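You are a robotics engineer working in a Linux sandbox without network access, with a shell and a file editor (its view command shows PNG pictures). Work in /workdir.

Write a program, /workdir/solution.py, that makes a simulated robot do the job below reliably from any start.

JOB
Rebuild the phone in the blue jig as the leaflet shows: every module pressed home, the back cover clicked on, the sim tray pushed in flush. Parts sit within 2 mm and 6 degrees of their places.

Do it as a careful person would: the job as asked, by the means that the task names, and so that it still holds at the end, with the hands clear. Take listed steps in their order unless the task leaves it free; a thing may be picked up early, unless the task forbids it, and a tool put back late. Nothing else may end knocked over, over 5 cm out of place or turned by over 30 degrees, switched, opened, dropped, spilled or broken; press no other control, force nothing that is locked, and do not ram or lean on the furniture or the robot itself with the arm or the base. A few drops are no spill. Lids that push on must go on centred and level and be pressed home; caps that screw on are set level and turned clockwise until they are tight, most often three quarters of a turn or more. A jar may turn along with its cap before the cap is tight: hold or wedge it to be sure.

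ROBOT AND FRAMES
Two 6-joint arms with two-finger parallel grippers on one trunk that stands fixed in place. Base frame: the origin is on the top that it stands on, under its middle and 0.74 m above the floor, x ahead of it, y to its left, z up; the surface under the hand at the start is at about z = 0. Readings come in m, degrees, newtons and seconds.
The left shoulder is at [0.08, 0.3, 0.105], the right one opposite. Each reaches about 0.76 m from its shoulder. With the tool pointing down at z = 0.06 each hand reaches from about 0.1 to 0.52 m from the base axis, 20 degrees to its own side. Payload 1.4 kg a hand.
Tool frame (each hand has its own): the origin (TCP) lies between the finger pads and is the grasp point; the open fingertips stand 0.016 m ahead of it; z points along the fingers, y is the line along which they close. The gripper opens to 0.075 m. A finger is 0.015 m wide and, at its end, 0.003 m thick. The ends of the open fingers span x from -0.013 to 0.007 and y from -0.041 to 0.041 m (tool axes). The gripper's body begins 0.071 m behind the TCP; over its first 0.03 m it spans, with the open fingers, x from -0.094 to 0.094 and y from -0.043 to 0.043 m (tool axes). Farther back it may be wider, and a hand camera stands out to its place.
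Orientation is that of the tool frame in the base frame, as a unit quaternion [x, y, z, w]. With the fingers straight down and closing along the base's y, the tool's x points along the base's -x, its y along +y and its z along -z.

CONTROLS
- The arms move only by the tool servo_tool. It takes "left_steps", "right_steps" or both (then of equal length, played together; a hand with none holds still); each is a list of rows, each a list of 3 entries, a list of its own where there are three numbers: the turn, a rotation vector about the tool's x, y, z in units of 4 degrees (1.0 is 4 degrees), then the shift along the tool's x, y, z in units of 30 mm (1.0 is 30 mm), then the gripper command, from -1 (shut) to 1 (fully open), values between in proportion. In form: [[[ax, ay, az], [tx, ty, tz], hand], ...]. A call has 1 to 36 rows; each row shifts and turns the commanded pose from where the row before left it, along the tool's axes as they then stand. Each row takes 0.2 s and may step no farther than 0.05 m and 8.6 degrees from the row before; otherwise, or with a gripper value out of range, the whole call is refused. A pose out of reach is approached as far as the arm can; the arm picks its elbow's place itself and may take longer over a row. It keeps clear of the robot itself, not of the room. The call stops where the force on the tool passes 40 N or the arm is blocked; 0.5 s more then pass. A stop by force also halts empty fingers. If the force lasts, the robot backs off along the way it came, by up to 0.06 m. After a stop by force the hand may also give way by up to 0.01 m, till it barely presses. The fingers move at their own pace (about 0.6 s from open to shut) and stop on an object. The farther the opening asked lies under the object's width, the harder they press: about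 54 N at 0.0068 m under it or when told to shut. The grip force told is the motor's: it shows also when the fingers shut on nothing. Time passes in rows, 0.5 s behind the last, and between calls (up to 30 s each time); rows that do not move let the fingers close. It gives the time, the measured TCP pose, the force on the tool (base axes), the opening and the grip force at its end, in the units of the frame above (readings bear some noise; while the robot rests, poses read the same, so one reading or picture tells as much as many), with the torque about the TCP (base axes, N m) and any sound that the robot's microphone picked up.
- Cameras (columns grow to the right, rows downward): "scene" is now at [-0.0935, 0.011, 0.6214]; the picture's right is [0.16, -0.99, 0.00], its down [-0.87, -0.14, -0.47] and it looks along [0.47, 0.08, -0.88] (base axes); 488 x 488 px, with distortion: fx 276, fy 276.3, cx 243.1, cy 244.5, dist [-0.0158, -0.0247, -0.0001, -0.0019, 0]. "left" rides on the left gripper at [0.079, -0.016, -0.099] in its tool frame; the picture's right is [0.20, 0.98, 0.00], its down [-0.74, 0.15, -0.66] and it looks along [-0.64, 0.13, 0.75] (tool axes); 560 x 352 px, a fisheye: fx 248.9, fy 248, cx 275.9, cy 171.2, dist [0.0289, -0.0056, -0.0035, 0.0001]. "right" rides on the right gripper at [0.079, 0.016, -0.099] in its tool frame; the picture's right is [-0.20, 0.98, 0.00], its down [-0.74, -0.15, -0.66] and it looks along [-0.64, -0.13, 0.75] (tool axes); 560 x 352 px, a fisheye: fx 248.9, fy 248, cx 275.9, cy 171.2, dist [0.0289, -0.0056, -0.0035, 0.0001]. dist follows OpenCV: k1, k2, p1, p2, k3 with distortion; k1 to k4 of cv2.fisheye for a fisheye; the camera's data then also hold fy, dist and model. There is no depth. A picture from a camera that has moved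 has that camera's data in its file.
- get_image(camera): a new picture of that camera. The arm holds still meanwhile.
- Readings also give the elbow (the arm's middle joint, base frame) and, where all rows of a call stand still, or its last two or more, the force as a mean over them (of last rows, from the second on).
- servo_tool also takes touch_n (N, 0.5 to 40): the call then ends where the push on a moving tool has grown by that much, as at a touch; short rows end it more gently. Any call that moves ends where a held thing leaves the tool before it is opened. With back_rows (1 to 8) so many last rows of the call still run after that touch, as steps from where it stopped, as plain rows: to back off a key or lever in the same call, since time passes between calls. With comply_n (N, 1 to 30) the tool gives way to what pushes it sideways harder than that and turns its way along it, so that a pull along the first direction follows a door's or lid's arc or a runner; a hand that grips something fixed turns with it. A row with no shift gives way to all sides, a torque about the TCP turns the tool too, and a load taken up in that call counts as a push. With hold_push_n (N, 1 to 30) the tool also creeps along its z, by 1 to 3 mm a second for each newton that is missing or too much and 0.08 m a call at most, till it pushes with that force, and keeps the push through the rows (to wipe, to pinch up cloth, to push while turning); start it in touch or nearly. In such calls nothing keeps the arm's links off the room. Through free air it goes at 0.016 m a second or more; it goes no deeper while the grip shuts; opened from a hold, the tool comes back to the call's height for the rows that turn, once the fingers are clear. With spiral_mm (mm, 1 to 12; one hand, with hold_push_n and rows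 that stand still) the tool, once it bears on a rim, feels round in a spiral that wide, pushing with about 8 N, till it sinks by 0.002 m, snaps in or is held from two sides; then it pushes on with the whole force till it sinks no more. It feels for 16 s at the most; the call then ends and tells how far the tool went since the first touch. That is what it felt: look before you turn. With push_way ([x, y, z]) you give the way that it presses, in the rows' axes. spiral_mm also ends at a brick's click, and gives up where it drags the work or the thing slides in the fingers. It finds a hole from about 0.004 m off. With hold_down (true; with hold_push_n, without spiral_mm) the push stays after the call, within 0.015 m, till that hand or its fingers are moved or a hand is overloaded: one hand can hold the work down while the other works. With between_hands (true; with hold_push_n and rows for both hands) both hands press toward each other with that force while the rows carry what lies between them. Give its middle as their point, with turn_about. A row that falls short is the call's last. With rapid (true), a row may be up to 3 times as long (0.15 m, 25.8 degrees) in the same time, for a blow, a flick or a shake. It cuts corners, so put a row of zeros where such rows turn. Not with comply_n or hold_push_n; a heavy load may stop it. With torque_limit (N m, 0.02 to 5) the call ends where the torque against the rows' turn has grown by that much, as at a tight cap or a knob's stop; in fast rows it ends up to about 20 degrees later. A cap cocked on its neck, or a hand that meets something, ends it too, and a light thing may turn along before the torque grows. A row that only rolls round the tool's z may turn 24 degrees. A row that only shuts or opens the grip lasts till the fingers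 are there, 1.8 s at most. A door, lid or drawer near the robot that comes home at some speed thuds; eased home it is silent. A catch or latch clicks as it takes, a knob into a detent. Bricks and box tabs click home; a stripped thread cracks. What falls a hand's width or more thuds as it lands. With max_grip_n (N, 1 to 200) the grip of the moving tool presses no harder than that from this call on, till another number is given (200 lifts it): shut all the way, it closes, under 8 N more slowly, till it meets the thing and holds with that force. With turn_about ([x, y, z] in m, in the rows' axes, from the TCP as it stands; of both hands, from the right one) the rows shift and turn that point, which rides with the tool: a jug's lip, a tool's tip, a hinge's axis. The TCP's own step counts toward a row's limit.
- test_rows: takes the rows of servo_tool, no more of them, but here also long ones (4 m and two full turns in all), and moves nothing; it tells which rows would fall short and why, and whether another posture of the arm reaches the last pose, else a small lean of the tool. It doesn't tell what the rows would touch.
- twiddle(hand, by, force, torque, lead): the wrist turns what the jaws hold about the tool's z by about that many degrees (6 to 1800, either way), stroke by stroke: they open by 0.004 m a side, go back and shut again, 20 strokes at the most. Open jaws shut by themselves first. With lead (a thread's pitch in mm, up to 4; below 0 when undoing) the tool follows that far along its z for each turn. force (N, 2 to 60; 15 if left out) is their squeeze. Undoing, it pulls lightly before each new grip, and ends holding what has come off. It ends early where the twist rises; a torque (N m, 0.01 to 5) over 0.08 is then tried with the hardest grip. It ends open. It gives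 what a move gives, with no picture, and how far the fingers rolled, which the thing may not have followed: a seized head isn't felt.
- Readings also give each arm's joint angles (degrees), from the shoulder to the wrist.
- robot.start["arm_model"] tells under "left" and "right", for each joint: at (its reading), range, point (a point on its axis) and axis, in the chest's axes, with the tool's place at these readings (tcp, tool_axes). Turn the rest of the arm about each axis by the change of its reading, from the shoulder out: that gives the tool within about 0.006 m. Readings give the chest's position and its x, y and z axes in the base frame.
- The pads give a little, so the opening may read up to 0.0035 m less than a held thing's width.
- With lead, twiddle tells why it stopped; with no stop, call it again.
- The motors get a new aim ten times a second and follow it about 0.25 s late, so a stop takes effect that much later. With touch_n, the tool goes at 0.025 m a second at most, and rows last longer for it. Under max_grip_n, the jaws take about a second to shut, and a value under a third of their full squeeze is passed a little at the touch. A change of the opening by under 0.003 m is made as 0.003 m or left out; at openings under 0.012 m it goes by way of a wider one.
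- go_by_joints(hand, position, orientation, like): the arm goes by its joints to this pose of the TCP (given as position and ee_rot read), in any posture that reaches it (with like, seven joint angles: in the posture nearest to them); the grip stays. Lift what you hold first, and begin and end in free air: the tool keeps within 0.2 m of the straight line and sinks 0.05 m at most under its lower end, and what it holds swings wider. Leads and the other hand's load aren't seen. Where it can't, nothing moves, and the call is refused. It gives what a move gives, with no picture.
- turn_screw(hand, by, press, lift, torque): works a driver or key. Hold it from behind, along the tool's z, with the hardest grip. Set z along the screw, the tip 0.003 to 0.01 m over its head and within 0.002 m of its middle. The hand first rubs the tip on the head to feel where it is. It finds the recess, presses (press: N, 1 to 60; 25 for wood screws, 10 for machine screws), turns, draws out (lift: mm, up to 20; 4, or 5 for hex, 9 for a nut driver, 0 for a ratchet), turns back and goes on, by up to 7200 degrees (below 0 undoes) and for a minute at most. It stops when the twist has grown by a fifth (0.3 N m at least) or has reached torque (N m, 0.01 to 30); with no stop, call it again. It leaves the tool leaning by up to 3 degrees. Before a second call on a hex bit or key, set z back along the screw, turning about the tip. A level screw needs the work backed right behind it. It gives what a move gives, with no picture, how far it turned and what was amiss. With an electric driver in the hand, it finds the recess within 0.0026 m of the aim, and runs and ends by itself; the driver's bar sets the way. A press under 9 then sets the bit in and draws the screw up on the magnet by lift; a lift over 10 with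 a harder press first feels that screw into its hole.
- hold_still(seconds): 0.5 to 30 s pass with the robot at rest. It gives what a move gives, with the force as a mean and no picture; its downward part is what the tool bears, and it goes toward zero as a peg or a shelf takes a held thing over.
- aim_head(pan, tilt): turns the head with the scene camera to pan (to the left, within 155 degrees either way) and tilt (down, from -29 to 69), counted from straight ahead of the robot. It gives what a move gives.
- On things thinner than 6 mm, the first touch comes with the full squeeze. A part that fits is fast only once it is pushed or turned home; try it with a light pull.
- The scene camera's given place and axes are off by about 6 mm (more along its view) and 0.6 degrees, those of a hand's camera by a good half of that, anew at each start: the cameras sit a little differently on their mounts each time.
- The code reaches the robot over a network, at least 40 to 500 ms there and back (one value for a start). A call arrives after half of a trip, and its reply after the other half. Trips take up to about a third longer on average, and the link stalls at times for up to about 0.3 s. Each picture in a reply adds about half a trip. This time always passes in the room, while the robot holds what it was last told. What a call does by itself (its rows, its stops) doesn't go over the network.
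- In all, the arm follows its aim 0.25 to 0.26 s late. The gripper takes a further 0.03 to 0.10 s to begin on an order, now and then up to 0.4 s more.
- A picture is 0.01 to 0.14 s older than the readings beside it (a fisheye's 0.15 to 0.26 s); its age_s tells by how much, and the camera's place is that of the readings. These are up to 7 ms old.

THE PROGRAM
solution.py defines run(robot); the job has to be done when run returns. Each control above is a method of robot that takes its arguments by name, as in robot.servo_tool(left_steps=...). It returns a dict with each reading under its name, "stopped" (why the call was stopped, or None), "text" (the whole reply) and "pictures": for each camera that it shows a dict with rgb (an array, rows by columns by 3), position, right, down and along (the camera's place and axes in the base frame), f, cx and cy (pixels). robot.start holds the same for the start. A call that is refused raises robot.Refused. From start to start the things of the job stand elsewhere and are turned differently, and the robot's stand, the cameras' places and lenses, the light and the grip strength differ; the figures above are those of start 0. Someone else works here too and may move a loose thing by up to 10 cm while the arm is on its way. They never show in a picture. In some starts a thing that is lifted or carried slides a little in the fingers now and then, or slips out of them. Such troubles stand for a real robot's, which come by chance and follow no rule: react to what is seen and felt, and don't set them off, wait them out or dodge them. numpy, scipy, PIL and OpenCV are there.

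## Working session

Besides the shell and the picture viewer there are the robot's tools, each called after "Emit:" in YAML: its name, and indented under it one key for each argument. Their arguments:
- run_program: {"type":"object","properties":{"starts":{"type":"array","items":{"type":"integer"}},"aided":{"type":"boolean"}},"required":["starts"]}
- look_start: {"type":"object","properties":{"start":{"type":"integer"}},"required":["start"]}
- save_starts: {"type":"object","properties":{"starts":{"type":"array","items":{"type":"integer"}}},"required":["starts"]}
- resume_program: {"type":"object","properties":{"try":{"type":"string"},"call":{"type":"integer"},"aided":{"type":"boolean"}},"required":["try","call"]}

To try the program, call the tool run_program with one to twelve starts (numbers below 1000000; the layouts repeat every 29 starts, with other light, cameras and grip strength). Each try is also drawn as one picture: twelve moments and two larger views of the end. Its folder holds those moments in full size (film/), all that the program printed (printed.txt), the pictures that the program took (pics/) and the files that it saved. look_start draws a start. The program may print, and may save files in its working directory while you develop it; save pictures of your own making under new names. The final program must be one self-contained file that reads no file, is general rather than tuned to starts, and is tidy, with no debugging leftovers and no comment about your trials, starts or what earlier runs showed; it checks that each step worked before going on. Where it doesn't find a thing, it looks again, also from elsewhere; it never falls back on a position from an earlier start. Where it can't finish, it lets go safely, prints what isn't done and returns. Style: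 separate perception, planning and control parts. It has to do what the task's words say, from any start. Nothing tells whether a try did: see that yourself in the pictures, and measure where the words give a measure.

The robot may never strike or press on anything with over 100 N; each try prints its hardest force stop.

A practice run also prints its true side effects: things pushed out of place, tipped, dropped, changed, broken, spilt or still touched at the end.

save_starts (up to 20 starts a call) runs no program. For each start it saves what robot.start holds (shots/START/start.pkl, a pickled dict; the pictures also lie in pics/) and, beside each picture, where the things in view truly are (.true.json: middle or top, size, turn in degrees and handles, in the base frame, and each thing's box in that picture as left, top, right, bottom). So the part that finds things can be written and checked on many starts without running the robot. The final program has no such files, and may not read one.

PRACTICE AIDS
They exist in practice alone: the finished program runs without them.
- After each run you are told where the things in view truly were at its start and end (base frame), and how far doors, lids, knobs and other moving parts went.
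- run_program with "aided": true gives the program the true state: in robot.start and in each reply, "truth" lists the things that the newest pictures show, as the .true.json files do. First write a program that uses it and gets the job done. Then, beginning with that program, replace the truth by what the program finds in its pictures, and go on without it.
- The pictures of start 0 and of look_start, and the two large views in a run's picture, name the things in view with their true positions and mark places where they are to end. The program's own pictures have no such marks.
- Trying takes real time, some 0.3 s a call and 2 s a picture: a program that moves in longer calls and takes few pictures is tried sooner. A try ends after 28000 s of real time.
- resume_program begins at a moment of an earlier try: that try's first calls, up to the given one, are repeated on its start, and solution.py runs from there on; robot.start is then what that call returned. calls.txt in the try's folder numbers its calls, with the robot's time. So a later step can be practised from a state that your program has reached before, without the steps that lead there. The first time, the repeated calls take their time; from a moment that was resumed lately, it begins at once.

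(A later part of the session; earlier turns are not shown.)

```bash
cd /workdir && cat src/g_plan.py
```

```text
# ----------------------------------------------------------------------------
# Planning: which hand takes a part, and how.
# ----------------------------------------------------------------------------

class Trouble(Exception):
    """A step did not work."""


TRAVEL_HEIGHT = 52.0
SEARCH_HEIGHT = 80.0
LEAST_ROOM = 3.0
LEAST_OVERLAP = 1.4
LETTING_GO = 4.0
GREATEST_FALL = 22.0
PROUD = 1.2  # how high a part that snaps in rests until it is pressed
PARKING = {"left": hand_pose((245, 330, 145), 0, 15), "right": hand_pose((245, -330, 145), 0, 15)}


@dataclass(eq=False)
class Grasp:
    """A hand, which of a part's grips it uses, its tip's pose in the part's frame, the part's width
    between the fingers, how much higher they could hold it, and their opening as they come down."""
    side: str
    kind: int
    pose: np.ndarray
    width: float
    spare: float
    cost: float
    opening: float = WIDEST

    def likeness(self, other):
        """What it costs to try this after another one has failed."""
        return 4 * (self.kind == other.kind) + 6 * (np.linalg.norm(turn_of(inverse(self.pose) @ other.pose)) < 8)


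def leaning_pose(point, yaw, pitch):
    """Tip pose whose lower corner is at the point's height."""
    return raised(hand_pose(point, yaw, pitch), 0.4 * TIP_LENGTH * abs(np.sin(np.radians(pitch))))


def on_its_corner(tip, point):
    """A tip pose, moved so that the fingertips' lowest spot is at a point."""
    corner = 0.4 * TIP_LENGTH * np.sign(tip[2, 0].round(1)) * tip[:3, 0]
    return pose(point + corner - tip[:3, 3]) @ tip


def overhang(tip, points):
    """How far below the fingertips the lowest of some points hangs, which are given in the tip's axes."""
    return -(points @ tip[2, :3]).min()


def headroom(relief, tip, narrowest, widest):
    """How far a tip pose must be raised for the fingers to clear the relief at these openings."""
    points = []
    for height in (0, 1, 2, 4, 7, 11, 16, 22, 30):
        along = np.arange(TIP_LENGTH / 2, -TIP_LENGTH / 2 - 0.9 * height - 0.1, -0.75)
        across = np.arange(narrowest / 2 + 0.3, widest / 2 + 3.5 + 0.19 * height, 0.5)
        points.append(np.stack(np.meshgrid(along, np.r_[across, -across], -height), -1).reshape(-1, 3))
    points = carry(tip, np.vstack(points))
    return float((relief(points) - points[:, 2]).max())


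def strain(scene, side, tips):
    """Cost of working at each set of tip poses, for the arm and for the gripper's nearness to tall things.
    It is infinite where a pose is out of reach, at its own height or at that of travel."""
    tips = np.array([[[tip, at_height(tip, max(TRAVEL_HEIGHT, tip[2, 3]))] for tip in row] for row in tips])
    angles = scene.estimate.angles(side, tips)
    room = scene.estimate.chains[side].room(angles).min((1, 2))
    stretch = np.nan_to_num(np.clip(85 - angles[..., 2], 0, None)).max((1, 2))
    body = (GRIPPER_BODY @ np.swapaxes(tips[:, :, 0, :3, :3], -1, -2)) + tips[:, :, :1, :3, 3]
    crowding = (scene.skyline(body) - body[..., 2]).clip(0, 100).max((1, 2))
    return np.where(room < LEAST_ROOM, np.inf, 0.15 * stretch + np.clip(8 - room, 0, None) + 0.3 * crowding)


def grasps(scene, part, places):
    """The ways to hold a part at all of these places, best first."""
    ways = []
    for rank, grip in enumerate(part.grips):
        flank = carry(flat_pose(*grip.point, grip.yaws[0]), (0, grip.width / 2 - 0.4, 0))
        spare = part.height(flank) - grip.point[2] - LEAST_OVERLAP
        ways += [(rank, leaning_pose(grip.point, yaw, pitch), grip.width, spare, 10 * rank + 0.8 * abs(pitch - grip.pitches[0]))
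                 for yaw in grip.yaws for pitch in grip.pitches]
    found = []
    for side in PARKING:
        costs = strain(scene, side, [[place @ way[1] for place in places] for way in ways])
        found += [Grasp(side, *way[:4], way[4] + cost) for way, cost in zip(ways, costs) if cost < np.inf]
    return sorted(found, key=lambda grasp: grasp.cost)


def with_room(grasp, place, relief):
    """A grasp raised and narrowed until the fingers clear what is around the part; None if they cannot."""
    tip, options = place @ grasp.pose, []
    for gap, handicap in ((8 + 0.1 * grasp.width, 0), (LETTING_GO, 0.5)):
        opening = min(grasp.width + gap, WIDEST)
        lift = max(headroom(relief, tip, grasp.width, opening), 0)
        options.append((lift + handicap, lift, opening))
    _, lift, opening = min(options)
    if lift > grasp.spare:
        return None
    upward = tip[2, :3] * (1, 0, 1)
    return replace(grasp, pose=grasp.pose @ pose(lift * upward / (upward @ upward)), spare=grasp.spare - lift, opening=opening)


def viewpoints(scene, centre, height):
    """Hands and tip poses from which to search around a place, the easiest and most different first."""
    found = []
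    for yaw in range(-180, 180, 45):
        tips = [flat_pose(*centre[:2], 0, yaw) @ hand_pose((ahead, 0, height), 0, pitch)
                for ahead, pitch in ((20, -10), (20, 0), (-10, 0), (-50, 0), (-110, 0))]
        clear = [(points[:, 2] > scene.skyline(points)).all() for points in (carry(tip, hand_outline(WIDEST)) for tip in tips)]
        options = [(cost + 4 * rank if clear[rank] else np.inf, side, rank) for side in PARKING
                   for rank, cost in enumerate(strain(scene, side, [[tip] for tip in tips]))]
        cost, side, rank = min(options)
        if cost < np.inf:
            found.append((cost + 10 * (yaw % 90 > 0), side, tips[rank]))
    return [entry[1:] for entry in sorted(found, key=lambda entry: entry[0])]


def stopovers(scene, part, here, seat):
    """Free places on the table to set a part down and take it anew, best first."""
    outline = np.array([(x, y, 0) for x in np.linspace(-0.5, 0.5, 5) for y in np.linspace(-0.5, 0.5, 9)]) * part.size
    shifts = sorted(np.mgrid[-300:301:15, -300:301:15].reshape(2, -1).T, key=np.linalg.norm)
    found = []
    for turn in (45, -45, 75, -75, 110, -110, 0):
        places = [flat_pose(*(here[:2, 3] + shift), 0, yaw_of(here) + turn) for shift in shifts]
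        room = scene.clearance(part, np.array([carry(place, outline) for place in places])).min(1)
        for place in [place for place, free in zip(places, room) if free > 20][:60:6]:
            legs = [grasps(scene, part, ends) for ends in ((here, place), (place, seat))]
            if all(legs):
                found.append((legs[0][0].cost + legs[1][0].cost + 0.05 * np.linalg.norm(place[:2, 3] - here[:2, 3]), place))
    return [place for _, place in sorted(found, key=lambda entry: entry[0])]


def body_clears(scene, part, tips):
    """For each tip pose, whether the gripper's body stays over the table and over all that stands on it."""
    points = np.array([carry(tip, GRIPPER_BODY) for tip in tips])
    return (points[..., 2] > scene.ceiling(part, points) + 4).all(-1)


def rough_grasps(scene, part, place):
    """The ways to hold a part however it lies: by two sides of its main block, in the middle or near an end."""
    low, high = part.solids[0].cage[[0, -1]]
    size, slopes, ways = high - low, abs(place[2, :3]), []
    for axis in [axis for axis in (0, 1) if slopes[axis] < 0.72 and size[axis] < WIDEST - 8] or [2]:
        along, upright = sorted({0, 1, 2} - {axis}, key=lambda other: slopes[other])
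        end = max(size[along] / 2 - 6, 0) * (axis < 2)
        for shift, across, pitch in product({-end, 0, end}, (place[:3, axis], -place[:3, axis]), range(-40, 41, 10)):
            yaw, roll = np.degrees([np.arctan2(-across[0], across[1]), np.arcsin(across[2])])
            middle = flat_pose(*carry(place, (low + high) / 2 + shift * np.eye(3)[along]), yaw) @ pose(turn=(roll, 0, 0))
            ways.append((len(part.grips) + axis, middle @ on_its_corner(hand_pose((0, 0, 0), 0, pitch), np.array([0, 0, -5])),
                         size[axis], 5 + size[upright] / 2 - LEAST_OVERLAP,
                         0.1 * abs(pitch) + 0.15 * max(pitch, 0) + 0.3 * abs(roll) + 2 * (shift != 0)))
    tips = [way[1] for way in ways]
    clear, relief, found = body_clears(scene, part, tips), scene.relief(part), []
    for side in PARKING:
        for (kind, tip, width, spare, cost), extra, free in zip(ways, strain(scene, side, [[tip] for tip in tips]), clear):
            if free and extra < np.inf:
                found.append(with_room(Grasp(side, kind, inverse(place) @ tip, width, spare, cost + extra), place, relief))
    return list(filter(None, found))


def leanings(part, grasp):
    """Costs and tip poses over the origin that turn a held part toward face up, as low as the table allows; best first."""
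    load, hand, found = carry(inverse(grasp.pose), part.skin), hand_outline(grasp.opening), []
    for pitch, roll in product(range(-80, 81, 5), (0, 35, -35)):
        tip = pose(turn=(roll, 0, 0)) @ hand_pose((0, 0, 0), 0, pitch)
        height = max(overhang(tip, load), overhang(tip, GRIPPER_BODY) + 7, overhang(tip, hand) + 2)
        fall = height - overhang(tip, load)
        if fall < GREATEST_FALL:
            found.append((np.hypot(tilt_of(tip @ inverse(grasp.pose)), 15) + 0.3 * fall, raised(tip, height)))
    return sorted(found, key=lambda entry: entry[0])


def turnovers(scene, part, tried, near):
    """Grasps of a part that lies awkwardly, each with a tip pose to let it go at a free place; best first."""
    spots = np.mgrid[180:WORK_AREA[1]:20, WORK_AREA[2]:WORK_AREA[3]:20].reshape(2, -1).T
    room = scene.clearance(part, spots) - part.size.max() / 2
    penalties = 0.03 * np.linalg.norm(spots - near[:2], axis=1) + 0.4 * (45 - room).clip(0)
    stands = [(penalties[index], flat_pose(*spots[index], 0, yaw))
              for index in penalties.argsort()[:60:3] if room[index] > 10 for yaw in range(-180, 180, 30)]
    plans = [(cost + grasp.cost + sum(map(grasp.likeness, tried)), grasp, tip)
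             for grasp in rough_grasps(scene, part, scene.place_of(part)) for cost, tip in leanings(part, grasp)[:5:2]]
    for _, grasp, tip in sorted(plans, key=lambda plan: plan[0]) if stands else ():
        tips = [stand @ tip for _, stand in stands]
        costs = strain(scene, grasp.side, [[tip] for tip in tips]) + [penalty for penalty, _ in stands]
        costs[~body_clears(scene, part, tips)] = np.inf
        yield from ((grasp, tips[index]) for index in costs.argsort()[:6:5] if costs[index] < np.inf)


def release_height(part, grasp, tip, relief):
    """How far over its seat to let a part go, so that neither it nor the opening fingers knock on the phone.
    The cover gets the most room, since what a knock shifts under it cannot be seen."""
    touching = max(DECK - part.seat[2], PROUD * part.snaps)
    room = 6.5 if part is BACK_COVER else 2 + part.size.max() / 70
    return max(headroom(relief, tip, grasp.width, grasp.width + LETTING_GO) + 2.3, touching + room)


def pressing_pose(tip, point, solids):
    """A tip pose, moved so that the shut fingers bear on the solids over a point."""
    return on_its_corner(tip, np.r_[point[:2], surface(solids, np.array([point[:2]], float))])


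def pushing_poses(seat):
    """Tip poses at which the side of the shut fingers, held upright, has pushed the tray home."""
    end = seat @ pose((-SIM_TRAY.size[0] / 2, 0, -3.5), (0, -13, 0))
    return [end @ hand_pose((-2.7, 0, 0), yaw, pitch) @ pose((2.5, 0, 0)) for pitch in (0, 10, -10, 20, -20) for yaw in ACROSS_X]


def overlooking_poses(seat):
    """Tip poses from which the camera looks down on the tray's outer end."""
    end = carry(seat, (-SIM_TRAY.size[0] / 2, 0, 0))
    return [hand_pose((*end[:2], TRAVEL_HEIGHT), yaw_of(seat) + yaw, pitch)
            for pitch in (0, 15) for yaw in (0, 25, -25, 50, -50)]
```

```bash
cd /workdir && cat src/i_job.py
```

```text
# ----------------------------------------------------------------------------
# Control: the steps of the job.
# ----------------------------------------------------------------------------

ATTEMPTS = 8
LIKELY, CERTAIN = 0.75, 1.15  # scores of a search
GRIP_FORCE = 15.0
RUN_UP = 24.0
MARGINS = (14.0, 5.0)  # of reach: ample and scant


class Job:
    def __init__(self, robot):
        start = robot.start
        self.robot = robot
        self.estimate = Estimate({side: Chain(start["arm_model"][side], start["chest position"]) for side in ("left", "right")})
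        self.scene = Scene(robot, self.estimate)
        self.sounds = []
        self.hands = {side: Hand(robot, side, self.estimate, self.sounds) for side in self.estimate.chains}
        self.busy = None
        self.grasp = self.taken_from = None
        self.tried = {part: [] for part in LEAFLET_ORDER}
        self.mishaps = (Trouble, robot.Refused, ValueError, LookupError, cv2.error)

    # Getting about

    def seat(self, part):
        return self.estimate.place("jig") @ flat_pose(*part.seat)

    def take_turn(self, side=None):
        """Clear the other hand, or both, out of the way."""
        if self.busy not in (side, None):
            self.travel(self.hands[self.busy], PARKING[self.busy])
        self.busy = side
        return self.hands.get(side)

    def travel(self, hand, goal, opening=None):
        """Up, over and down to a goal, the higher the more of the hand or of its load hangs below the tips."""
        loads = [carry(where.pose, part.skin) for part, where in self.scene.parts.items() if where.holder == hand.side]
        lowest = max(overhang(tip, points) for tip in (hand.tip, goal) for points in (GRIPPER_BODY, *loads))
        height = TRAVEL_HEIGHT + max(lowest - 7, 0)
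        if hand.tip[2, 3] < height - 12:
            hand.move(at_height(hand.tip, height), pace=10)
        route = [at_height(tip, height) for tip in (hand.tip, goal) if tip[2, 3] < height - 3]
        hand.move(*route, goal, opening=opening)

    def align(self, hand, goal, look, tolerance, tries=4):
        """Move and look in turns until the hand is at a goal, which the looks may shift."""
        for _ in range(tries):
            hand.settle(goal(), np.multiply(tolerance, 0.8))
            look()
            if np.less(hand.miss(goal()), tolerance).all():
                return True
        return False

    def reachable(self, side, tips, margin=MARGINS[0]):
        """Whether a hand can come down to all of these poses, with a margin toward its shoulder and the trunk."""
        hand, route = self.take_turn(side), []
        for tip in tips:
            above, inward = at_height(tip, max(TRAVEL_HEIGHT, tip[2, 3])), [hand.chain.points[0, :2], (0, 0)] - tip[:2, 3]
            route += [above, *(pose((*(margin * way / np.linalg.norm(way)), -3)) @ tip for way in inward), above]
        return hand.can_reach(*route)

    def first_reachable(self, ways, places):
        """The first of some grasps that its hand can bring to all of these places with ease, or else at all."""
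        for margin, grasp in product(MARGINS, islice(ways, 14)):
            if self.reachable(grasp.side, [place @ grasp.pose for place in places], margin):
                return grasp
        return None

    def from_slot_side(self, tips):
        """The first of some poses in the jig's frame that a hand can come up to from the slot's side, and that hand."""
        for margin, tip, side in product(MARGINS, tips, sorted(self.hands, key=lambda side: side != self.busy)):
            route = [self.estimate.place("jig") @ pose((-out, 0, 0)) @ tip for out in (RUN_UP, 0)]
            if strain(self.scene, side, [route])[0] < np.inf and self.reachable(side, route[:1], margin):
                return self.hands[side], tip
        raise Trouble("no hand gets at the phone from the slot's side")

    # Looking

    def begin(self):
        """Lift the hands over whatever stands near them, and get to know them and the table."""
        for side, hand in self.hands.items():
            hand.move(pose((*(hand.tip - PARKING[side])[:2, 3], 0)) @ PARKING[side], PARKING[side], opening=WIDEST)
            first = self.robot.start["pictures"][side]["rgb"].astype(np.float32)
            if not (self.scene.calibrate(hand, first) or self.scene.calibrate(hand, hand.picture())):
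                raise Trouble(f"the {side} camera does not show its fingers")
        self.survey()

    def survey(self):
        """With the hands away, find the large things on the table, if need be with the head turned."""
        self.take_turn()
        in_use = {"jig", *(where.holder for where in self.scene.parts.values() if where.holder in FIXTURES or not where.astray)}
        picture = self.scene.overview()
        missing = self.scene.survey(picture, [name for name in (*FIXTURES, BACK_COVER.name) if name in in_use])
        for turn in (20, -20):
            missing = missing and self.scene.survey(self.scene.overview(turn), missing)
        self.scene.chart(picture)
        never_seen = [name for name in FIXTURES if name not in self.scene.from_afar]
        if never_seen:
            raise Trouble(f"the {never_seen[0]} is nowhere to be seen")

    def look(self, hand, fixture, part=None, freedom=None):
        """Make sure of a fixture. Returns a part's pose on its holder, or None if it does not show there."""
        for _ in range(2):
            sighting = self.scene.look(hand, fixture, part, freedom)
            if sighting.fixture:
                return sighting.part
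        raise Trouble(f"the {fixture} is not where it was")

    def watch_part(self, hand, part):
        """See that a part lies where it is thought to, and follow it if it has shifted."""
        where = self.scene.parts[part]
        seen = self.look(hand, where.holder, part, ASTRAY if where.astray else LYING)
        if seen is None:
            raise Trouble(f"the {part.name} is not where it was")
        self.scene.follow(part, seen, hand.camera[:3, 3])

    def watch_load(self, hand, part):
        """Look at the jig, and follow the held part if it has slid in the fingers."""
        seen = self.look(hand, "jig", part, abs(np.kron(np.eye(2), self.scene.parts[part].pose[:3, :3].T)) @ HELD)
        if seen is not None:
            self.scene.follow_slide(part, seen, inverse(hand.mount)[:3, 3])

    def visits(self, centre, height):
        """Bring a camera to one view of a place after another."""
        for side, tip in viewpoints(self.scene, centre, height):
            if self.reachable(side, [tip]):
                self.travel(self.hands[side], tip, WIDEST)
                yield self.hands[side]

    def confirm(self, part, guess):
        """Look closely at what may be a part, until it is clear how it lies. Returns a score and its pose."""
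        centre, views, guesses, best = (guess @ part.centre)[:3, 3], [], [guess], (0, guess)
        for hand in islice(self.visits(centre, TRAVEL_HEIGHT), 4):
            views.append(View(self.scene, hand, part))
            guesses += [place for _, place in views[-1].candidates(centre, 10 + part.size.max() / 2)[:3]]
            best, *others = verdicts(views, guesses)
            rival = max([0.6] + [score for score, place in others if not alike(part, place, best[1], 8, 30)])
            log("confirm", [(round(a, 2), (b @ part.centre)[:3, 3].round(), round(yaw_of(b)), round(tilt_of(b))) for a, b in [best, *others][:5]])
            if (best[0] - rival) * len(views) > 0.45 or len(views) > 1 and best[0] < 0.5:
                break
        return best

    def find(self, part, centre):
        """Search for a part around a place from several sides, and then farther off."""
        examined, best = [], (0, None)
        around = [carry(flat_pose(*centre, turn), (SEARCH_RADIUS, 0, 0)) for turn in range(0, 360, 45)]
        for middle, count in [(centre, 4)] + [(middle, 1) for middle in around]:
            for hand in islice(self.visits(middle, SEARCH_HEIGHT), count):
                candidates = View(self.scene, hand, part).candidates(middle, SEARCH_RADIUS)
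                log("search", [(round(a, 2), (b @ part.centre)[:3, 3].round(), round(yaw_of(b)), round(tilt_of(b))) for a, b in candidates[:5]])
                for score, guess in candidates[:3]:
                    spot = (guess @ part.centre)[:3, 3]
                    if score > LIKELY and all(np.linalg.norm(spot - other) > 8 for other in examined):
                        examined.append(spot)
                        best = best_first([best, self.confirm(part, guess)])[0]
                        if best[0] > CERTAIN:
                            return self.scene.note(part, best[1])
            if best[0] > LIKELY:
                return self.scene.note(part, best[1])
        raise Trouble(f"the {part.name} is nowhere to be seen")

    # Taking and setting down

    def choose(self, part, places):
        """The best grasp with which a hand can take a part at the first place and bring it to the others."""
        relief = self.scene.relief(part)
        ways = sorted(grasps(self.scene, part, places), key=lambda way: way.cost + sum(map(way.likeness, self.tried[part])))
        return self.first_reachable(filter(None, (with_room(way, places[0], relief) for way in ways)), places)

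    def pick(self, part, grasp):
        hand = self.take_turn(grasp.side)

        def goal():
            return self.scene.place_of(part) @ grasp.pose

        def look():
            self.watch_part(hand, part)

        self.travel(hand, at_height(goal(), TRAVEL_HEIGHT), grasp.opening)
        look()
        self.tried[part].append(grasp)
        hand.move(at_height(goal(), carry(self.scene.place_of(part), part.skin)[:, 2].max() + 6))
        look()
        self.align(hand, goal, look, (0.9, 0.6))
        if grasp.spare < 1:
            hand.move(raised(goal(), -2), pace=2, free=False)
        self.grasp, self.taken_from = grasp, self.scene.place_of(part)
        if not hand.close_on(grasp.width, GRIP_FORCE):
            hand.grip(grasp.opening)
            raise Trouble(f"the fingers missed the {part.name}")
        self.tried[part].pop()
        off = twist_of(inverse(goal()) @ hand.tip) * (1, 0, grasp.spare >= 1, 0, 1, 0)
        log("held off", off)
        self.scene.parts[part] = Whereabouts(hand.side, inverse(grasp.pose @ pose(off[:3], off[3:])))
        hand.move(raised(hand.tip, 12), pace=6)

    def set_down(self, part, place):
        """Lay the held part down at a place."""
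        hand, held = self.hands[self.grasp.side], self.scene.parts[part].pose
        self.travel(hand, raised(place, 8) @ inverse(held))
        hand.move(raised(place, -2) @ inverse(held), pace=2, free=False)
        self.scene.note(part, at_height(hand.tip @ held, place[2, 3]))
        hand.grip(self.grasp.opening, ease=1)
        hand.move(hand.tip @ pose((0, 0, -20)), pace=8)

    def shift(self, part, grasp, place):
        """Take a part and lay it down elsewhere."""
        self.pick(part, grasp)
        self.tried[part].append(grasp)
        self.set_down(part, place)

    def stop_over(self, part, seat):
        """Move a part to a place from which a hand can bring it to its seat. Returns whether there is one."""
        here = self.scene.place_of(part)
        for place in stopovers(self.scene, part, here, seat)[:8]:
            grasp = self.choose(part, [place, seat]) and self.choose(part, [here, place])
            if grasp:
                self.shift(part, grasp, place)
                return True
        return False

    def turn_over(self, part, seat):
        """Take a part however it lies, turn it toward face up, let it go at a free place and see how it has landed."""
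        for grasp, tip in islice(turnovers(self.scene, part, self.tried[part], seat[:3, 3]), 24):
            if self.reachable(grasp.side, [self.scene.place_of(part) @ grasp.pose, raised(tip, TRAVEL_HEIGHT), tip]):
                log("TURN", grasp.side, grasp.kind, twist_of(grasp.pose), grasp.spare, "tip", tip[:3, 3], tip[:3, 2], "tilt", tilt_of(tip @ inverse(grasp.pose)))
                self.shift(part, grasp, tip @ inverse(grasp.pose))
                return self.find(part, tip[:3, 3] * (1, 1, 0))
        raise Trouble(f"no hand can take the {part.name} where it lies")

    def fetch(self, part):
        """Take a part so that it can be put in. If it does not lie well for that, lay it anew first."""
        for _ in range(ATTEMPTS):
            here, seat = self.scene.place_of(part), self.seat(part)
            if part is SIM_TRAY:
                seat = seat @ pose((-part.size[0] - 12, 0, 0))
            grasp = tilt_of(here) < 25 and self.choose(part, [here, seat])
            if grasp:
                return self.pick(part, grasp)
            if not (tilt_of(here) < 25 and self.stop_over(part, seat)):
                self.turn_over(part, seat)
        raise Trouble(f"the {part.name} does not come to lie face up")

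    # Building in

    def stance(self, part):
        """A hand and a pose from which to work on a part that is in the phone."""
        grasp = self.first_reachable(grasps(self.scene, part, [self.seat(part)]), [self.seat(part)])
        if grasp is None:
            raise Trouble(f"no hand gets at the {part.name}'s seat")
        return grasp

    def lay_in(self, part):
        """Let the held part go just over its seat."""
        hand, where = self.take_turn(self.grasp.side), self.scene.parts[part]

        def goal(height):
            return raised(self.seat(part), height) @ inverse(where.pose)

        def look():
            self.watch_load(hand, part)

        def drop():
            return release_height(part, self.grasp, goal(0), self.scene.relief(part))

        self.travel(hand, at_height(goal(0), TRAVEL_HEIGHT - 5))
        look()
        hover = max(drop() + 1.5, RIM + 3.5 - part.seat[2])
        hand.move(goal(hover + 2))
        self.align(hand, lambda: goal(hover), look, (0.9, 1.6), 2)
        height = drop()
        log("drop", height, "hover", hover)
        if not any(self.align(hand, lambda: goal(height), look, tolerance) for tolerance in ((0.5, 1.25), (0.9, 1.5))):
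            raise Trouble(f"the {part.name} does not come to rest over its seat")
        log("release", hand.tip[:3, 3] - goal(height)[:3, 3])
        hand.grip(self.grasp.width + LETTING_GO)
        self.scene.parts[part] = Whereabouts("jig", raised(flat_pose(*part.seat), PROUD * part.snaps))
        hand.move(raised(hand.tip, 12), pace=6)
        seen = self.look(hand, "jig", part, LANDED)
        if seen is not None and not near_seat(part, Whereabouts("jig", seen)):
            self.scene.parts[part].astray = True
            raise Trouble(f"the {part.name} has landed beside its seat")

    def bear_on(self, part, grasp, forces, spot=(0, 0)):
        """Push on a spot of a part in the phone with the shut fingers, with one force after another."""
        hand, seated = self.take_turn(grasp.side), flat_pose(*part.seat)
        self.scene.parts[part] = Whereabouts("jig", seated)
        tip = pressing_pose(seated @ grasp.pose, np.add(part.seat[:2], spot), self.scene.solids_of("jig"))

        def goal(height):
            return raised(self.estimate.place("jig") @ tip, height)

        if hand.miss(goal(0))[0] > 15:
            self.travel(hand, goal(15))
        hand.move(goal(8), opening=0)
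        if hand.opening > 2:
            hand.grip(0)
        self.align(hand, lambda: goal(5), lambda: self.look(hand, "jig"), (0.9, 1.5))
        hand.move(goal(-2), pace=3, free=False)
        log("touch", (hand.tip - goal(0))[:3, 3])
        hand.push(forces @ self.estimate.place("jig")[:3, :3].T, until="snap")
        log("after", (hand.tip - goal(0))[:3, 3], self.sounds, abs(hand.slack).max())
        hand.move(raised(hand.tip, 15), pace=8)

    def ease_in(self, part, grasp):
        """Take a part off its pocket's edge: stroke it inward from each side."""
        reach = np.minimum(part.size[:2] / 2 - 1.8, 12)
        for side in np.array([(0, -1), (-1, 0), (0, 1), (1, 0)]):
            self.bear_on(part, grasp, np.array([(0, 0, -8), (*-4 * side, -8)]), side * reach)

    def lies_home(self, part):
        """Whether a part is seen down in its seat. It takes several views to tell how high its top is."""
        top, lines = (0, 0, part.top), []
        self.scene.parts[part] = Whereabouts("jig", flat_pose(*part.seat))
        for hand in islice(self.visits(self.seat(part)[:3, 3], TRAVEL_HEIGHT), 5):
            seen = self.scene.look(hand, "jig", part, ASTRAY).part
            if seen is not None and near_seat(part, Whereabouts("jig", seen)):
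                lines.append(((inverse(self.estimate.place("jig")) @ hand.camera)[:3, 3], carry(seen, top)))
            if len(lines) == 3:
                break
        if len(lines) < 2:
            self.scene.parts[part].astray = True
            return False
        off = meeting_point(lines) - part.seat - top
        log("HOME", part.name, len(lines), off, true_of(self.robot, part.name))
        return abs(off[:2]).max() < 1.6 and off[2] < 0.55

    def press(self, part, grasp, just_laid):
        """Press a part until it is heard to snap in or, if it has no catch, seen to lie in its seat.
        The battery is too broad for its tilt to show, so it is always eased in first."""
        for attempt in range(0 if just_laid and part is not BATTERY else 1, 3):
            if attempt:
                self.ease_in(part, grasp)
            self.bear_on(part, grasp, part.pushes)
            if part.snaps and "snap" in self.sounds or self.lies_home(part) and not part.snaps:
                return
            if self.scene.parts[part].astray:
                raise Trouble(f"the {part.name} is not at its seat")
        self.take_out(part)
        raise Trouble(f"the {part.name} does not go home")

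    def take_out(self, part):
        """Take a part that is stuck in its pocket, if the fingers get at it, so that it can be laid in anew."""
        self.scene.parts[part] = Whereabouts("jig", raised(flat_pose(*part.seat), 0.5))
        grasp = self.choose(part, [self.scene.place_of(part)])
        if grasp:
            self.pick(part, grasp)

    def insert(self, part):
        """Put the held tray's inner end into its slot. It is aimed high, since a blocked end slides down."""
        hand, where = self.take_turn(self.grasp.side), self.scene.parts[part]

        def goal(out, height):
            return self.seat(part) @ pose((-part.size[0] - out, 0, height)) @ inverse(where.pose)

        def look():
            self.watch_load(hand, part)

        def depth():
            return (inverse(self.seat(part)) @ hand.tip @ where.pose)[0, 3] + part.size[0]

        def enters(height):
            self.align(hand, lambda: goal(5, height), look, (0.5, 0.6))
            for out in range(2, -21, -3):
                hand.move(goal(out, height if out > -5 else 0.4), pace=2, free=False)
                log("insert", out, (hand.tip - goal(out, 0))[:3, 3])
                if depth() > 14.5 or depth() + out < -4.2:
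                    break
            return depth() > 8 and hand.miss(goal(0, 0))[1] < 2.2

        self.travel(hand, goal(14, 2))
        look()
        if not any(enters(height) for height in (1, 1.8, 1.4, 2.5, 0.3, 1.8)):
            hand.move(goal(14, 2), pace=6)
            raise Trouble(f"the {part.name} does not go into its slot")
        self.scene.parts[part] = Whereabouts("jig", flat_pose(*part.seat) @ pose((depth() - part.size[0], 0, 0)))
        hand.grip(self.grasp.width + LETTING_GO)
        hand.move(pose(-24 * self.seat(part)[:3, 0]) @ hand.tip, pace=6)
        if self.look(hand, "jig", part, SLIDING) is None and self.is_flush(part):
            self.scene.parts[part] = Whereabouts("jig", flat_pose(*part.seat) @ pose((-part.size[0], 0, 0)), True)
            raise Trouble(f"the {part.name} has not stayed in its slot")

    def is_flush(self, part):
        """Look from above whether the tray still sticks out."""
        hand, tip = self.from_slot_side(overlooking_poses(flat_pose(*part.seat)))
        self.travel(hand, self.estimate.place("jig") @ tip, WIDEST)
        self.look(hand, "jig")
        return not self.scene.sticks_out(hand, part)

    def push_flush(self, part):
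        """Push the tray in with the shut fingers until it is seen to be flush. They rise a little
        as they push, since pressing the tray down would lever the phone out of the jig."""
        for height, force in ((0, 10), (2, 16), (3.5, 16), (3, 24)):
            hand, tip = self.from_slot_side(pushing_poses(flat_pose(*part.seat)))

            def goal(out):
                return self.estimate.place("jig") @ pose((-out, 0, height - out / 15)) @ tip

            if np.less(hand.miss(goal(RUN_UP)), (30, 15)).all():
                hand.move(goal(RUN_UP), opening=0)
            else:
                self.travel(hand, goal(RUN_UP), 0)
            self.align(hand, lambda: goal(RUN_UP - 3), lambda: self.look(hand, "jig"), (1, 1))
            for out in (15, 9, 3, -2):
                hand.move(goal(out), pace=2, free=False)
            hand.push(np.outer((force / 2, force), self.seat(part)[:3, 0]))
            log("pushed", (hand.tip - goal(0))[:3, 3])
            hand.move(goal(15), pace=6)
            if self.is_flush(part):
                return
        raise Trouble(f"the {part.name} does not go in flush")

    def build_in(self, part):
        """Do whatever is left to do for a part, from where it is now."""
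        where = self.scene.parts[part]
        if where.holder not in self.hands and not near_seat(part, where):
            self.fetch(part)
        held = self.scene.parts[part].holder in self.hands
        if held:
            (self.insert if part is SIM_TRAY else self.lay_in)(part)
        if part is SIM_TRAY:
            self.push_flush(part)
        else:
            self.press(part, self.grasp if held else self.stance(part), held)

    def recover(self, part):
        """After a mishap, find out anew where the part and everything else is.
        A part that is still in the hand is put back unless its grasp deserves another try."""
        hand = self.hands.get(self.scene.parts[part].holder)
        if hand and not hand.close_on(self.grasp.width, GRIP_FORCE):
            self.scene.note(part, flat_pose(*hand.tip[:2, 3]), ())
            hand.grip(self.grasp.width + LETTING_GO)
        elif hand and self.grasp in self.tried[part]:
            self.set_down(part, self.taken_from)
        elif hand:
            self.tried[part].append(self.grasp)
        self.survey()
        where = self.scene.parts[part]
        if where.holder not in self.hands and (where.holder != "jig" or where.astray):
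            self.find(part, self.scene.place_of(part)[:3, 3])

    def fit_in(self, part, lost=False):
        for attempt in range(ATTEMPTS):
            try:
                if attempt or lost:
                    self.recover(part)
                return self.build_in(part)
            except self.mishaps as trouble:
                print(f"Trouble with the {part.name}: {trouble}")
                log("TROUBLE", part.name, trouble)
        raise Trouble(f"the {part.name} is still not in after {ATTEMPTS} attempts")

    def mend(self, parts):
        """If a part has been heard to pop out and not to snap back, press the parts once more, the latest first."""
        for part in [BACK_COVER] if BACK_COVER in parts else parts[::-1]:
            if part.snaps and self.sounds.count("snap") - self.sounds.count("pop") < parts[-1].snaps:
                try:
                    self.bear_on(part, self.stance(part), part.pushes)
                except self.mishaps as trouble:
                    print(f"Trouble in pressing the {part.name} again: {trouble}")
        self.sounds.clear()

    def inspect(self, parts):
        """See that the parts which nothing holds are still in their seats, and put back any that is not."""
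        for part in parts:
            if not part.snaps and not self.lies_home(part):
                self.fit_in(part, lost=True)

    def retire(self):
        """Put back what is still in a hand, and take the hands away."""
        for _ in range(3):
            try:
                for part, where in list(self.scene.parts.items()):
                    if where.holder in self.hands:
                        self.set_down(part, self.taken_from)
                return self.take_turn()
            except self.mishaps as trouble:
                print(f"Trouble in taking the hands away: {trouble}")


def run(robot):
    job, done = Job(robot), []
    try:
        job.begin()
        for part in LEAFLET_ORDER:
            if part is BACK_COVER:
                job.inspect(done)
            job.fit_in(part)
            done.append(part)
            job.mend(done)
    except job.mishaps as trouble:
        print(f"Stopped, because {trouble}.")
        print("Not built in:", ", ".join(part.name for part in LEAFLET_ORDER[len(done):]))
    job.retire()
```

```bash
cd /workdir && cat src/h_control.py && cat dev/exp12.py && cat dev/exp15.py
```

```text
# ----------------------------------------------------------------------------
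# Control: one hand, moved in true coordinates.
# ----------------------------------------------------------------------------

class Hand:
    """The soft joints trail their command by a `slack`, which is tracked and allowed for.
    The first joint, which bears no weight, also trails its motor by some backlash."""

    ROWS_PER_CALL = 36
    BLOCKED = 4.0
    BACKLASH = 0.13
    LOST_TRACK = 2.5
    USUAL_SLACK = np.array([0.24, 0.3, 0.15, 0.1, 0.07, 0.08])
    STIFFNESS = np.array([24.4, 24.4, 24.4, 12.0, 12.0, 12.0])
    MOST_SLACK = np.array([0.7, 1.0, 1.0, 0.8, 0.5, 0.5])

    def __init__(self, robot, side, estimate, sounds):
        self.robot, self.side, self.estimate, self.sounds = robot, side, estimate, sounds
        self.chain = estimate.chains[side]
        self._read(robot.start, robot.start[f"{side}_joint angles"][0])
        self.slack = np.zeros(6)
        picture = robot.start["pictures"][side]
        self.lens = Lens(picture)
        self.mount = inverse(camera_pose(picture)) @ self.chain.forward(self.angles) @ TIP_IN_TOOL
        self.asked_opening = self.opening

    def _read(self, reply, swing):
        tool = np.eye(4)
        tool[:3, :3] = Rotation.from_quat(reply[f"{self.side}_ee_rot"]).as_matrix()
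        tool[:3, 3] = np.multiply(reply[f"{self.side}_position"], 1000)
        self.angles = self.chain.solve(tool, np.array(reply[f"{self.side}_joint angles"])[self.chain.used])
        self.angles[0] += np.clip(swing - self.angles[0], -self.BACKLASH, self.BACKLASH)
        self.opening, self.squeeze = reply[f"{self.side}_opening"] * 1000, reply[f"{self.side}_grip_force"]
        self.sounds += [sound for sound in ("snap", "pop") if sound in (reply.get("heard") or "")]

    @property
    def tip(self):
        return self.estimate.tip(self.side, self.angles)

    @property
    def camera(self):
        return self.tip @ inverse(self.mount)

    def picture(self):
        return self.robot.get_image(camera=self.side)["pictures"][self.side]["rgb"].astype(np.float32)

    def _rows(self, commands):
        grip = float(np.clip(2 * self.asked_opening / WIDEST - 1, -1, 1))
        tools = self.chain.forward(np.array([self.angles + self.slack, *commands]))
        return {f"{self.side}_steps": [[(turn_of(step) / 4).tolist(), (step[:3, 3] / 30).tolist(), grip]
                                       for step in np.linalg.inv(tools[:-1]) @ tools[1:]]}

    def _play(self, commands, **options):
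        """Run through joint commands, one to a row. Returns why it stopped early, if it did."""
        for first in range(0, len(commands), self.ROWS_PER_CALL):
            batch = commands[first:first + self.ROWS_PER_CALL]
            swing = self.angles[0]
            for command in batch:
                swing = np.clip(swing, command[0] - 3 * self.BACKLASH, command[0] + 3 * self.BACKLASH)
            reply = self.robot.servo_tool(**self._rows(batch), **options)
            self._read(reply, swing)
            if reply["stopped"] or "out of reach" in reply["text"]:
                self.slack = np.zeros(6)
                return reply["stopped"] or "out of reach"
            self.slack = batch[-1] - self.angles
        return None

    def _path(self, tips, pace, turning=7):
        """Joint angles that take the wrist along straight lines, as far as the joints' limits allow."""
        ends, limits = self.estimate.angles(self.side, tips), (self.chain.limits + (1.5, -1.5)).T
        if self.chain.room(ends).min() < -10:
            raise Trouble(f"the {self.side} hand cannot reach so far")
        path = [self.angles]
        for end in ends.clip(*limits):
            samples = self.chain.forward(np.linspace(path[-1], end, 9))
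            steps = np.linalg.inv(samples[:-1]) @ samples[1:]
            length, turn = (8 * np.linalg.norm(part, axis=1).max() for part in (steps[:, :3, 3], turn_of(steps)))
            seeds = np.linspace(path[-1], end, int(max(length / pace, turn / turning)) + 2)
            line = self.chain.forward(seeds)
            guide = np.c_[(line @ self.chain.roll_centre)[:, :2, 3], line[:, 2, 3]]
            line[:, :3, 3] += np.linspace(guide[0], guide[-1], len(line)) - guide
            angles = self.chain.solve(line, seeds)
            path += list(np.where(np.isnan(angles), seeds, angles).clip(*limits)[1:])

    def _lead(self, path):
        """Commands for a path: each joint is led by the slack that its direction takes."""
        slack, commands = self.slack.clip(-self.MOST_SLACK, self.MOST_SLACK), []
        for before, angles in zip(path, path[1:]):
            change = angles - before
            slack = slack + (np.sign(change) * self.USUAL_SLACK - slack) * np.minimum(abs(change) / 0.08, 1)
            commands.append(angles + slack)
        return commands

    def can_reach(self, *tips):
        """Ask the robot whether the arm gets through these poses without meeting itself."""
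        path = self._path(tips, 400, 40)[1:]
        return "fall short" not in self.robot.test_rows(**self._rows(path))["text"]

    def move(self, *tips, opening=None, pace=30.0, free=True):
        """Move through true tip poses. A move through `free` air also corrects the tracked slack."""
        if opening is not None:
            self.asked_opening = opening
        step = twist_of(inverse(self.tip) @ tips[-1])
        self.estimate.stir(self.side, np.linalg.norm(step[:3]) + 2 * np.linalg.norm(step[3:]))
        path = self._path(tips, pace)
        commands = self._lead(path)
        stopped = self._play(commands + commands[-1:])
        if stopped:
            raise Trouble(f"the {self.side} hand did not get through: {stopped}")
        if free:
            self.slack += 0.3 * (commands[-1] - path[-1] - self.slack)
            self.slack = self.slack.clip(-self.MOST_SLACK, self.MOST_SLACK)

    def miss(self, goal):
        """How far the tip is off a goal: sideways, and in height."""
        offset = self.tip[:3, 3] - goal[:3, 3]
        return np.linalg.norm(offset[:2]), abs(offset[2])

    def settle(self, goal, tolerance, tries=8):
        """Move to a goal and correct by the readings until it is met (sideways, and in height)."""
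        for moves in range(tries):
            if np.less(self.miss(goal), tolerance).all():
                break
            log("MISS", moves, np.round(self.miss(goal), 1)) if moves and max(self.miss(goal)) > 2.2 else None
            if moves >= 2 and max(self.miss(goal)) > self.BLOCKED:
                raise Trouble(f"something is in the {self.side} hand's way")
            self.move(goal, pace=6)

    def grip(self, opening, force=None, ease=0.0):
        """Move the fingers alone. The arm gives up a share `ease` of its slack, so as not to creep or press on."""
        self.asked_opening = opening
        self.estimate.stir(self.side, 5)
        command = self.angles + (1 - ease) * self.slack
        self._play([command] * (4 if force else 1), **({"max_grip_n": force} if force else {}))

    def close_on(self, width, force):
        """Shut the fingers. Returns whether they hold something of this width, which the pads narrow a little."""
        for ease in (0.7, 0, 0):
            self.grip(0, force, ease)
            if self.squeeze > force / 3:
                break
        return abs(self.opening - width + 0.7) < 1.5

    def push(self, forces, until=None):
        """Push on what the tip touches with one force after another, at most `until` a sound is heard, then ease off."""
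        base, heard = self.angles + self.slack, len(self.sounds)
        tips = self.chain.forward(self.angles + 0.01 * np.eye(7, 6)) @ TIP_IN_TOOL
        commands = base + forces @ (tips[:6, :3, 3] - tips[6, :3, 3]).T / 0.01 / self.STIFFNESS
        for batch in commands[:, None] if until else [commands]:
            ramps = zip([self.angles + self.slack, *batch], batch)
            stopped = self._play([row for before, after in ramps for row in ((before + after) / 2, after, after)])
            if stopped or until in self.sounds[heard:]:
                break
        if not stopped:
            self._play(list(np.linspace(self.angles + self.slack, base, 5)[1:]) + [base])
        if abs(self.slack).max() > self.LOST_TRACK:  # the robot drops a command that lies far beyond the hand in free air
            self.slack = np.zeros(6)
def main(robot):
    job = Job(robot); instrument(job, robot); restored = restore(job, robot)
    first = LEAFLET_ORDER.index(next(p for p in LEAFLET_ORDER if p.name.startswith(RESUME[2].replace('_', ' ')))) if len(RESUME) > 2 else 0
    last = LEAFLET_ORDER.index(next(p for p in LEAFLET_ORDER if p.name.startswith(RESUME[3].replace('_', ' ')))) if len(RESUME) > 3 else 12
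    try:
        restored or job.begin()
        for i, part in list(enumerate(LEAFLET_ORDER))[first:last + 1]:
            if part is BACK_COVER and (i > first or not RESUME): job.inspect(LEAFLET_ORDER[:i])
            job.fit_in(part)
            job.mend(LEAFLET_ORDER[:i + 1])
            log('RESULT', part.name, true_of(robot, part.name), true_of(robot, 'phone frame'))
    except (Trouble, robot.Refused) as t:
        log('STOPPED', t); print('STOPPED', t)
    job.retire()
def main(robot):
    # the whole job, with about half of the parts dropped once on their way
    job = Job(robot); instrument(job, robot); restored = restore(job, robot)
    rng = np.random.default_rng(int(abs(robot.start['left_position'][2]) * 1e5) + 1)
    to_drop = set() if RESUME else {p for p in LEAFLET_ORDER if rng.random() < DROP_RATE or p.name in ALWAYS}
    first = LEAFLET_ORDER.index(next(p for p in LEAFLET_ORDER if p.name.startswith(RESUME[2].replace('_', ' ')))) if len(RESUME) > 2 else 0
    last = LEAFLET_ORDER.index(next(p for p in LEAFLET_ORDER if p.name.startswith(RESUME[3].replace('_', ' ')))) if len(RESUME) > 3 else 12
    travel = job.travel
    def faulty(hand, goal, opening=None):
        part = next((p for p in to_drop if job.scene.parts[p].holder == hand.side), None)
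        if part is None: return travel(hand, goal, opening)
        to_drop.remove(part)
        hand.move(at_height(hand.tip, TRAVEL_HEIGHT), pace=10)
        if rng.random() < TUMBLE:
            spot = hand.tip; spot[:2, 3] += rng.random() * (goal[:2, 3] - spot[:2, 3]); spot = raised(spot, 30 + 70 * (part is BACK_COVER))
            for tip in [spot @ pose(turn=(0, a, 0)) for a in rng.permutation([-80, 80])]:
                if strain(job.scene, hand.side, [[tip]])[0] < np.inf and hand.can_reach(spot, tip):
                    hand.move(at_height(hand.tip, spot[2, 3]), spot, tip); hand.grip(job.grasp.width + 8); hand.move(spot)
                    log('DROP', part.name, 'tumbled', hand.tip[:3, 3]); raise Trouble('injected drop')
        cmds = hand._lead(hand._path([at_height(goal, TRAVEL_HEIGHT - 5)], 30))[:33]; k = int(rng.integers(1, len(cmds) + 1))
        rows = hand._rows((cmds + cmds[-1:] * 2)[:k + 2])
        for row in rows[hand.side + '_steps'][k:]: row[2] = min(1, 2 * (job.grasp.width + 8) / 75 - 1)
        reply = robot.servo_tool(**rows); hand._read(reply, hand.angles[0]); hand.slack = np.zeros(6); hand.asked_opening = hand.opening
        log('DROP', part.name, k, len(cmds), hand.tip[:3, 3])
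        raise Trouble('injected drop')
    job.travel = faulty
    restored or job.begin()
    for i, part in list(enumerate(LEAFLET_ORDER))[first:last + 1]:
        try:
            if len(RESUME) > 4 and i == first: job.recover(part)
            if part is BACK_COVER and (i > first or not RESUME): job.inspect(LEAFLET_ORDER[:i])
            job.fit_in(part)
            job.mend(LEAFLET_ORDER[:i + 1])
        except (Trouble, robot.Refused) as t:
            log('STOPPED', t); job.retire()
        log('RESULT', part.name, true_of(robot, part.name), true_of(robot, 'phone frame'))
    job.retire()
DROP_RATE = 0.4; ALWAYS = (); TUMBLE = 0.7
ATTEMPTS = 4
```

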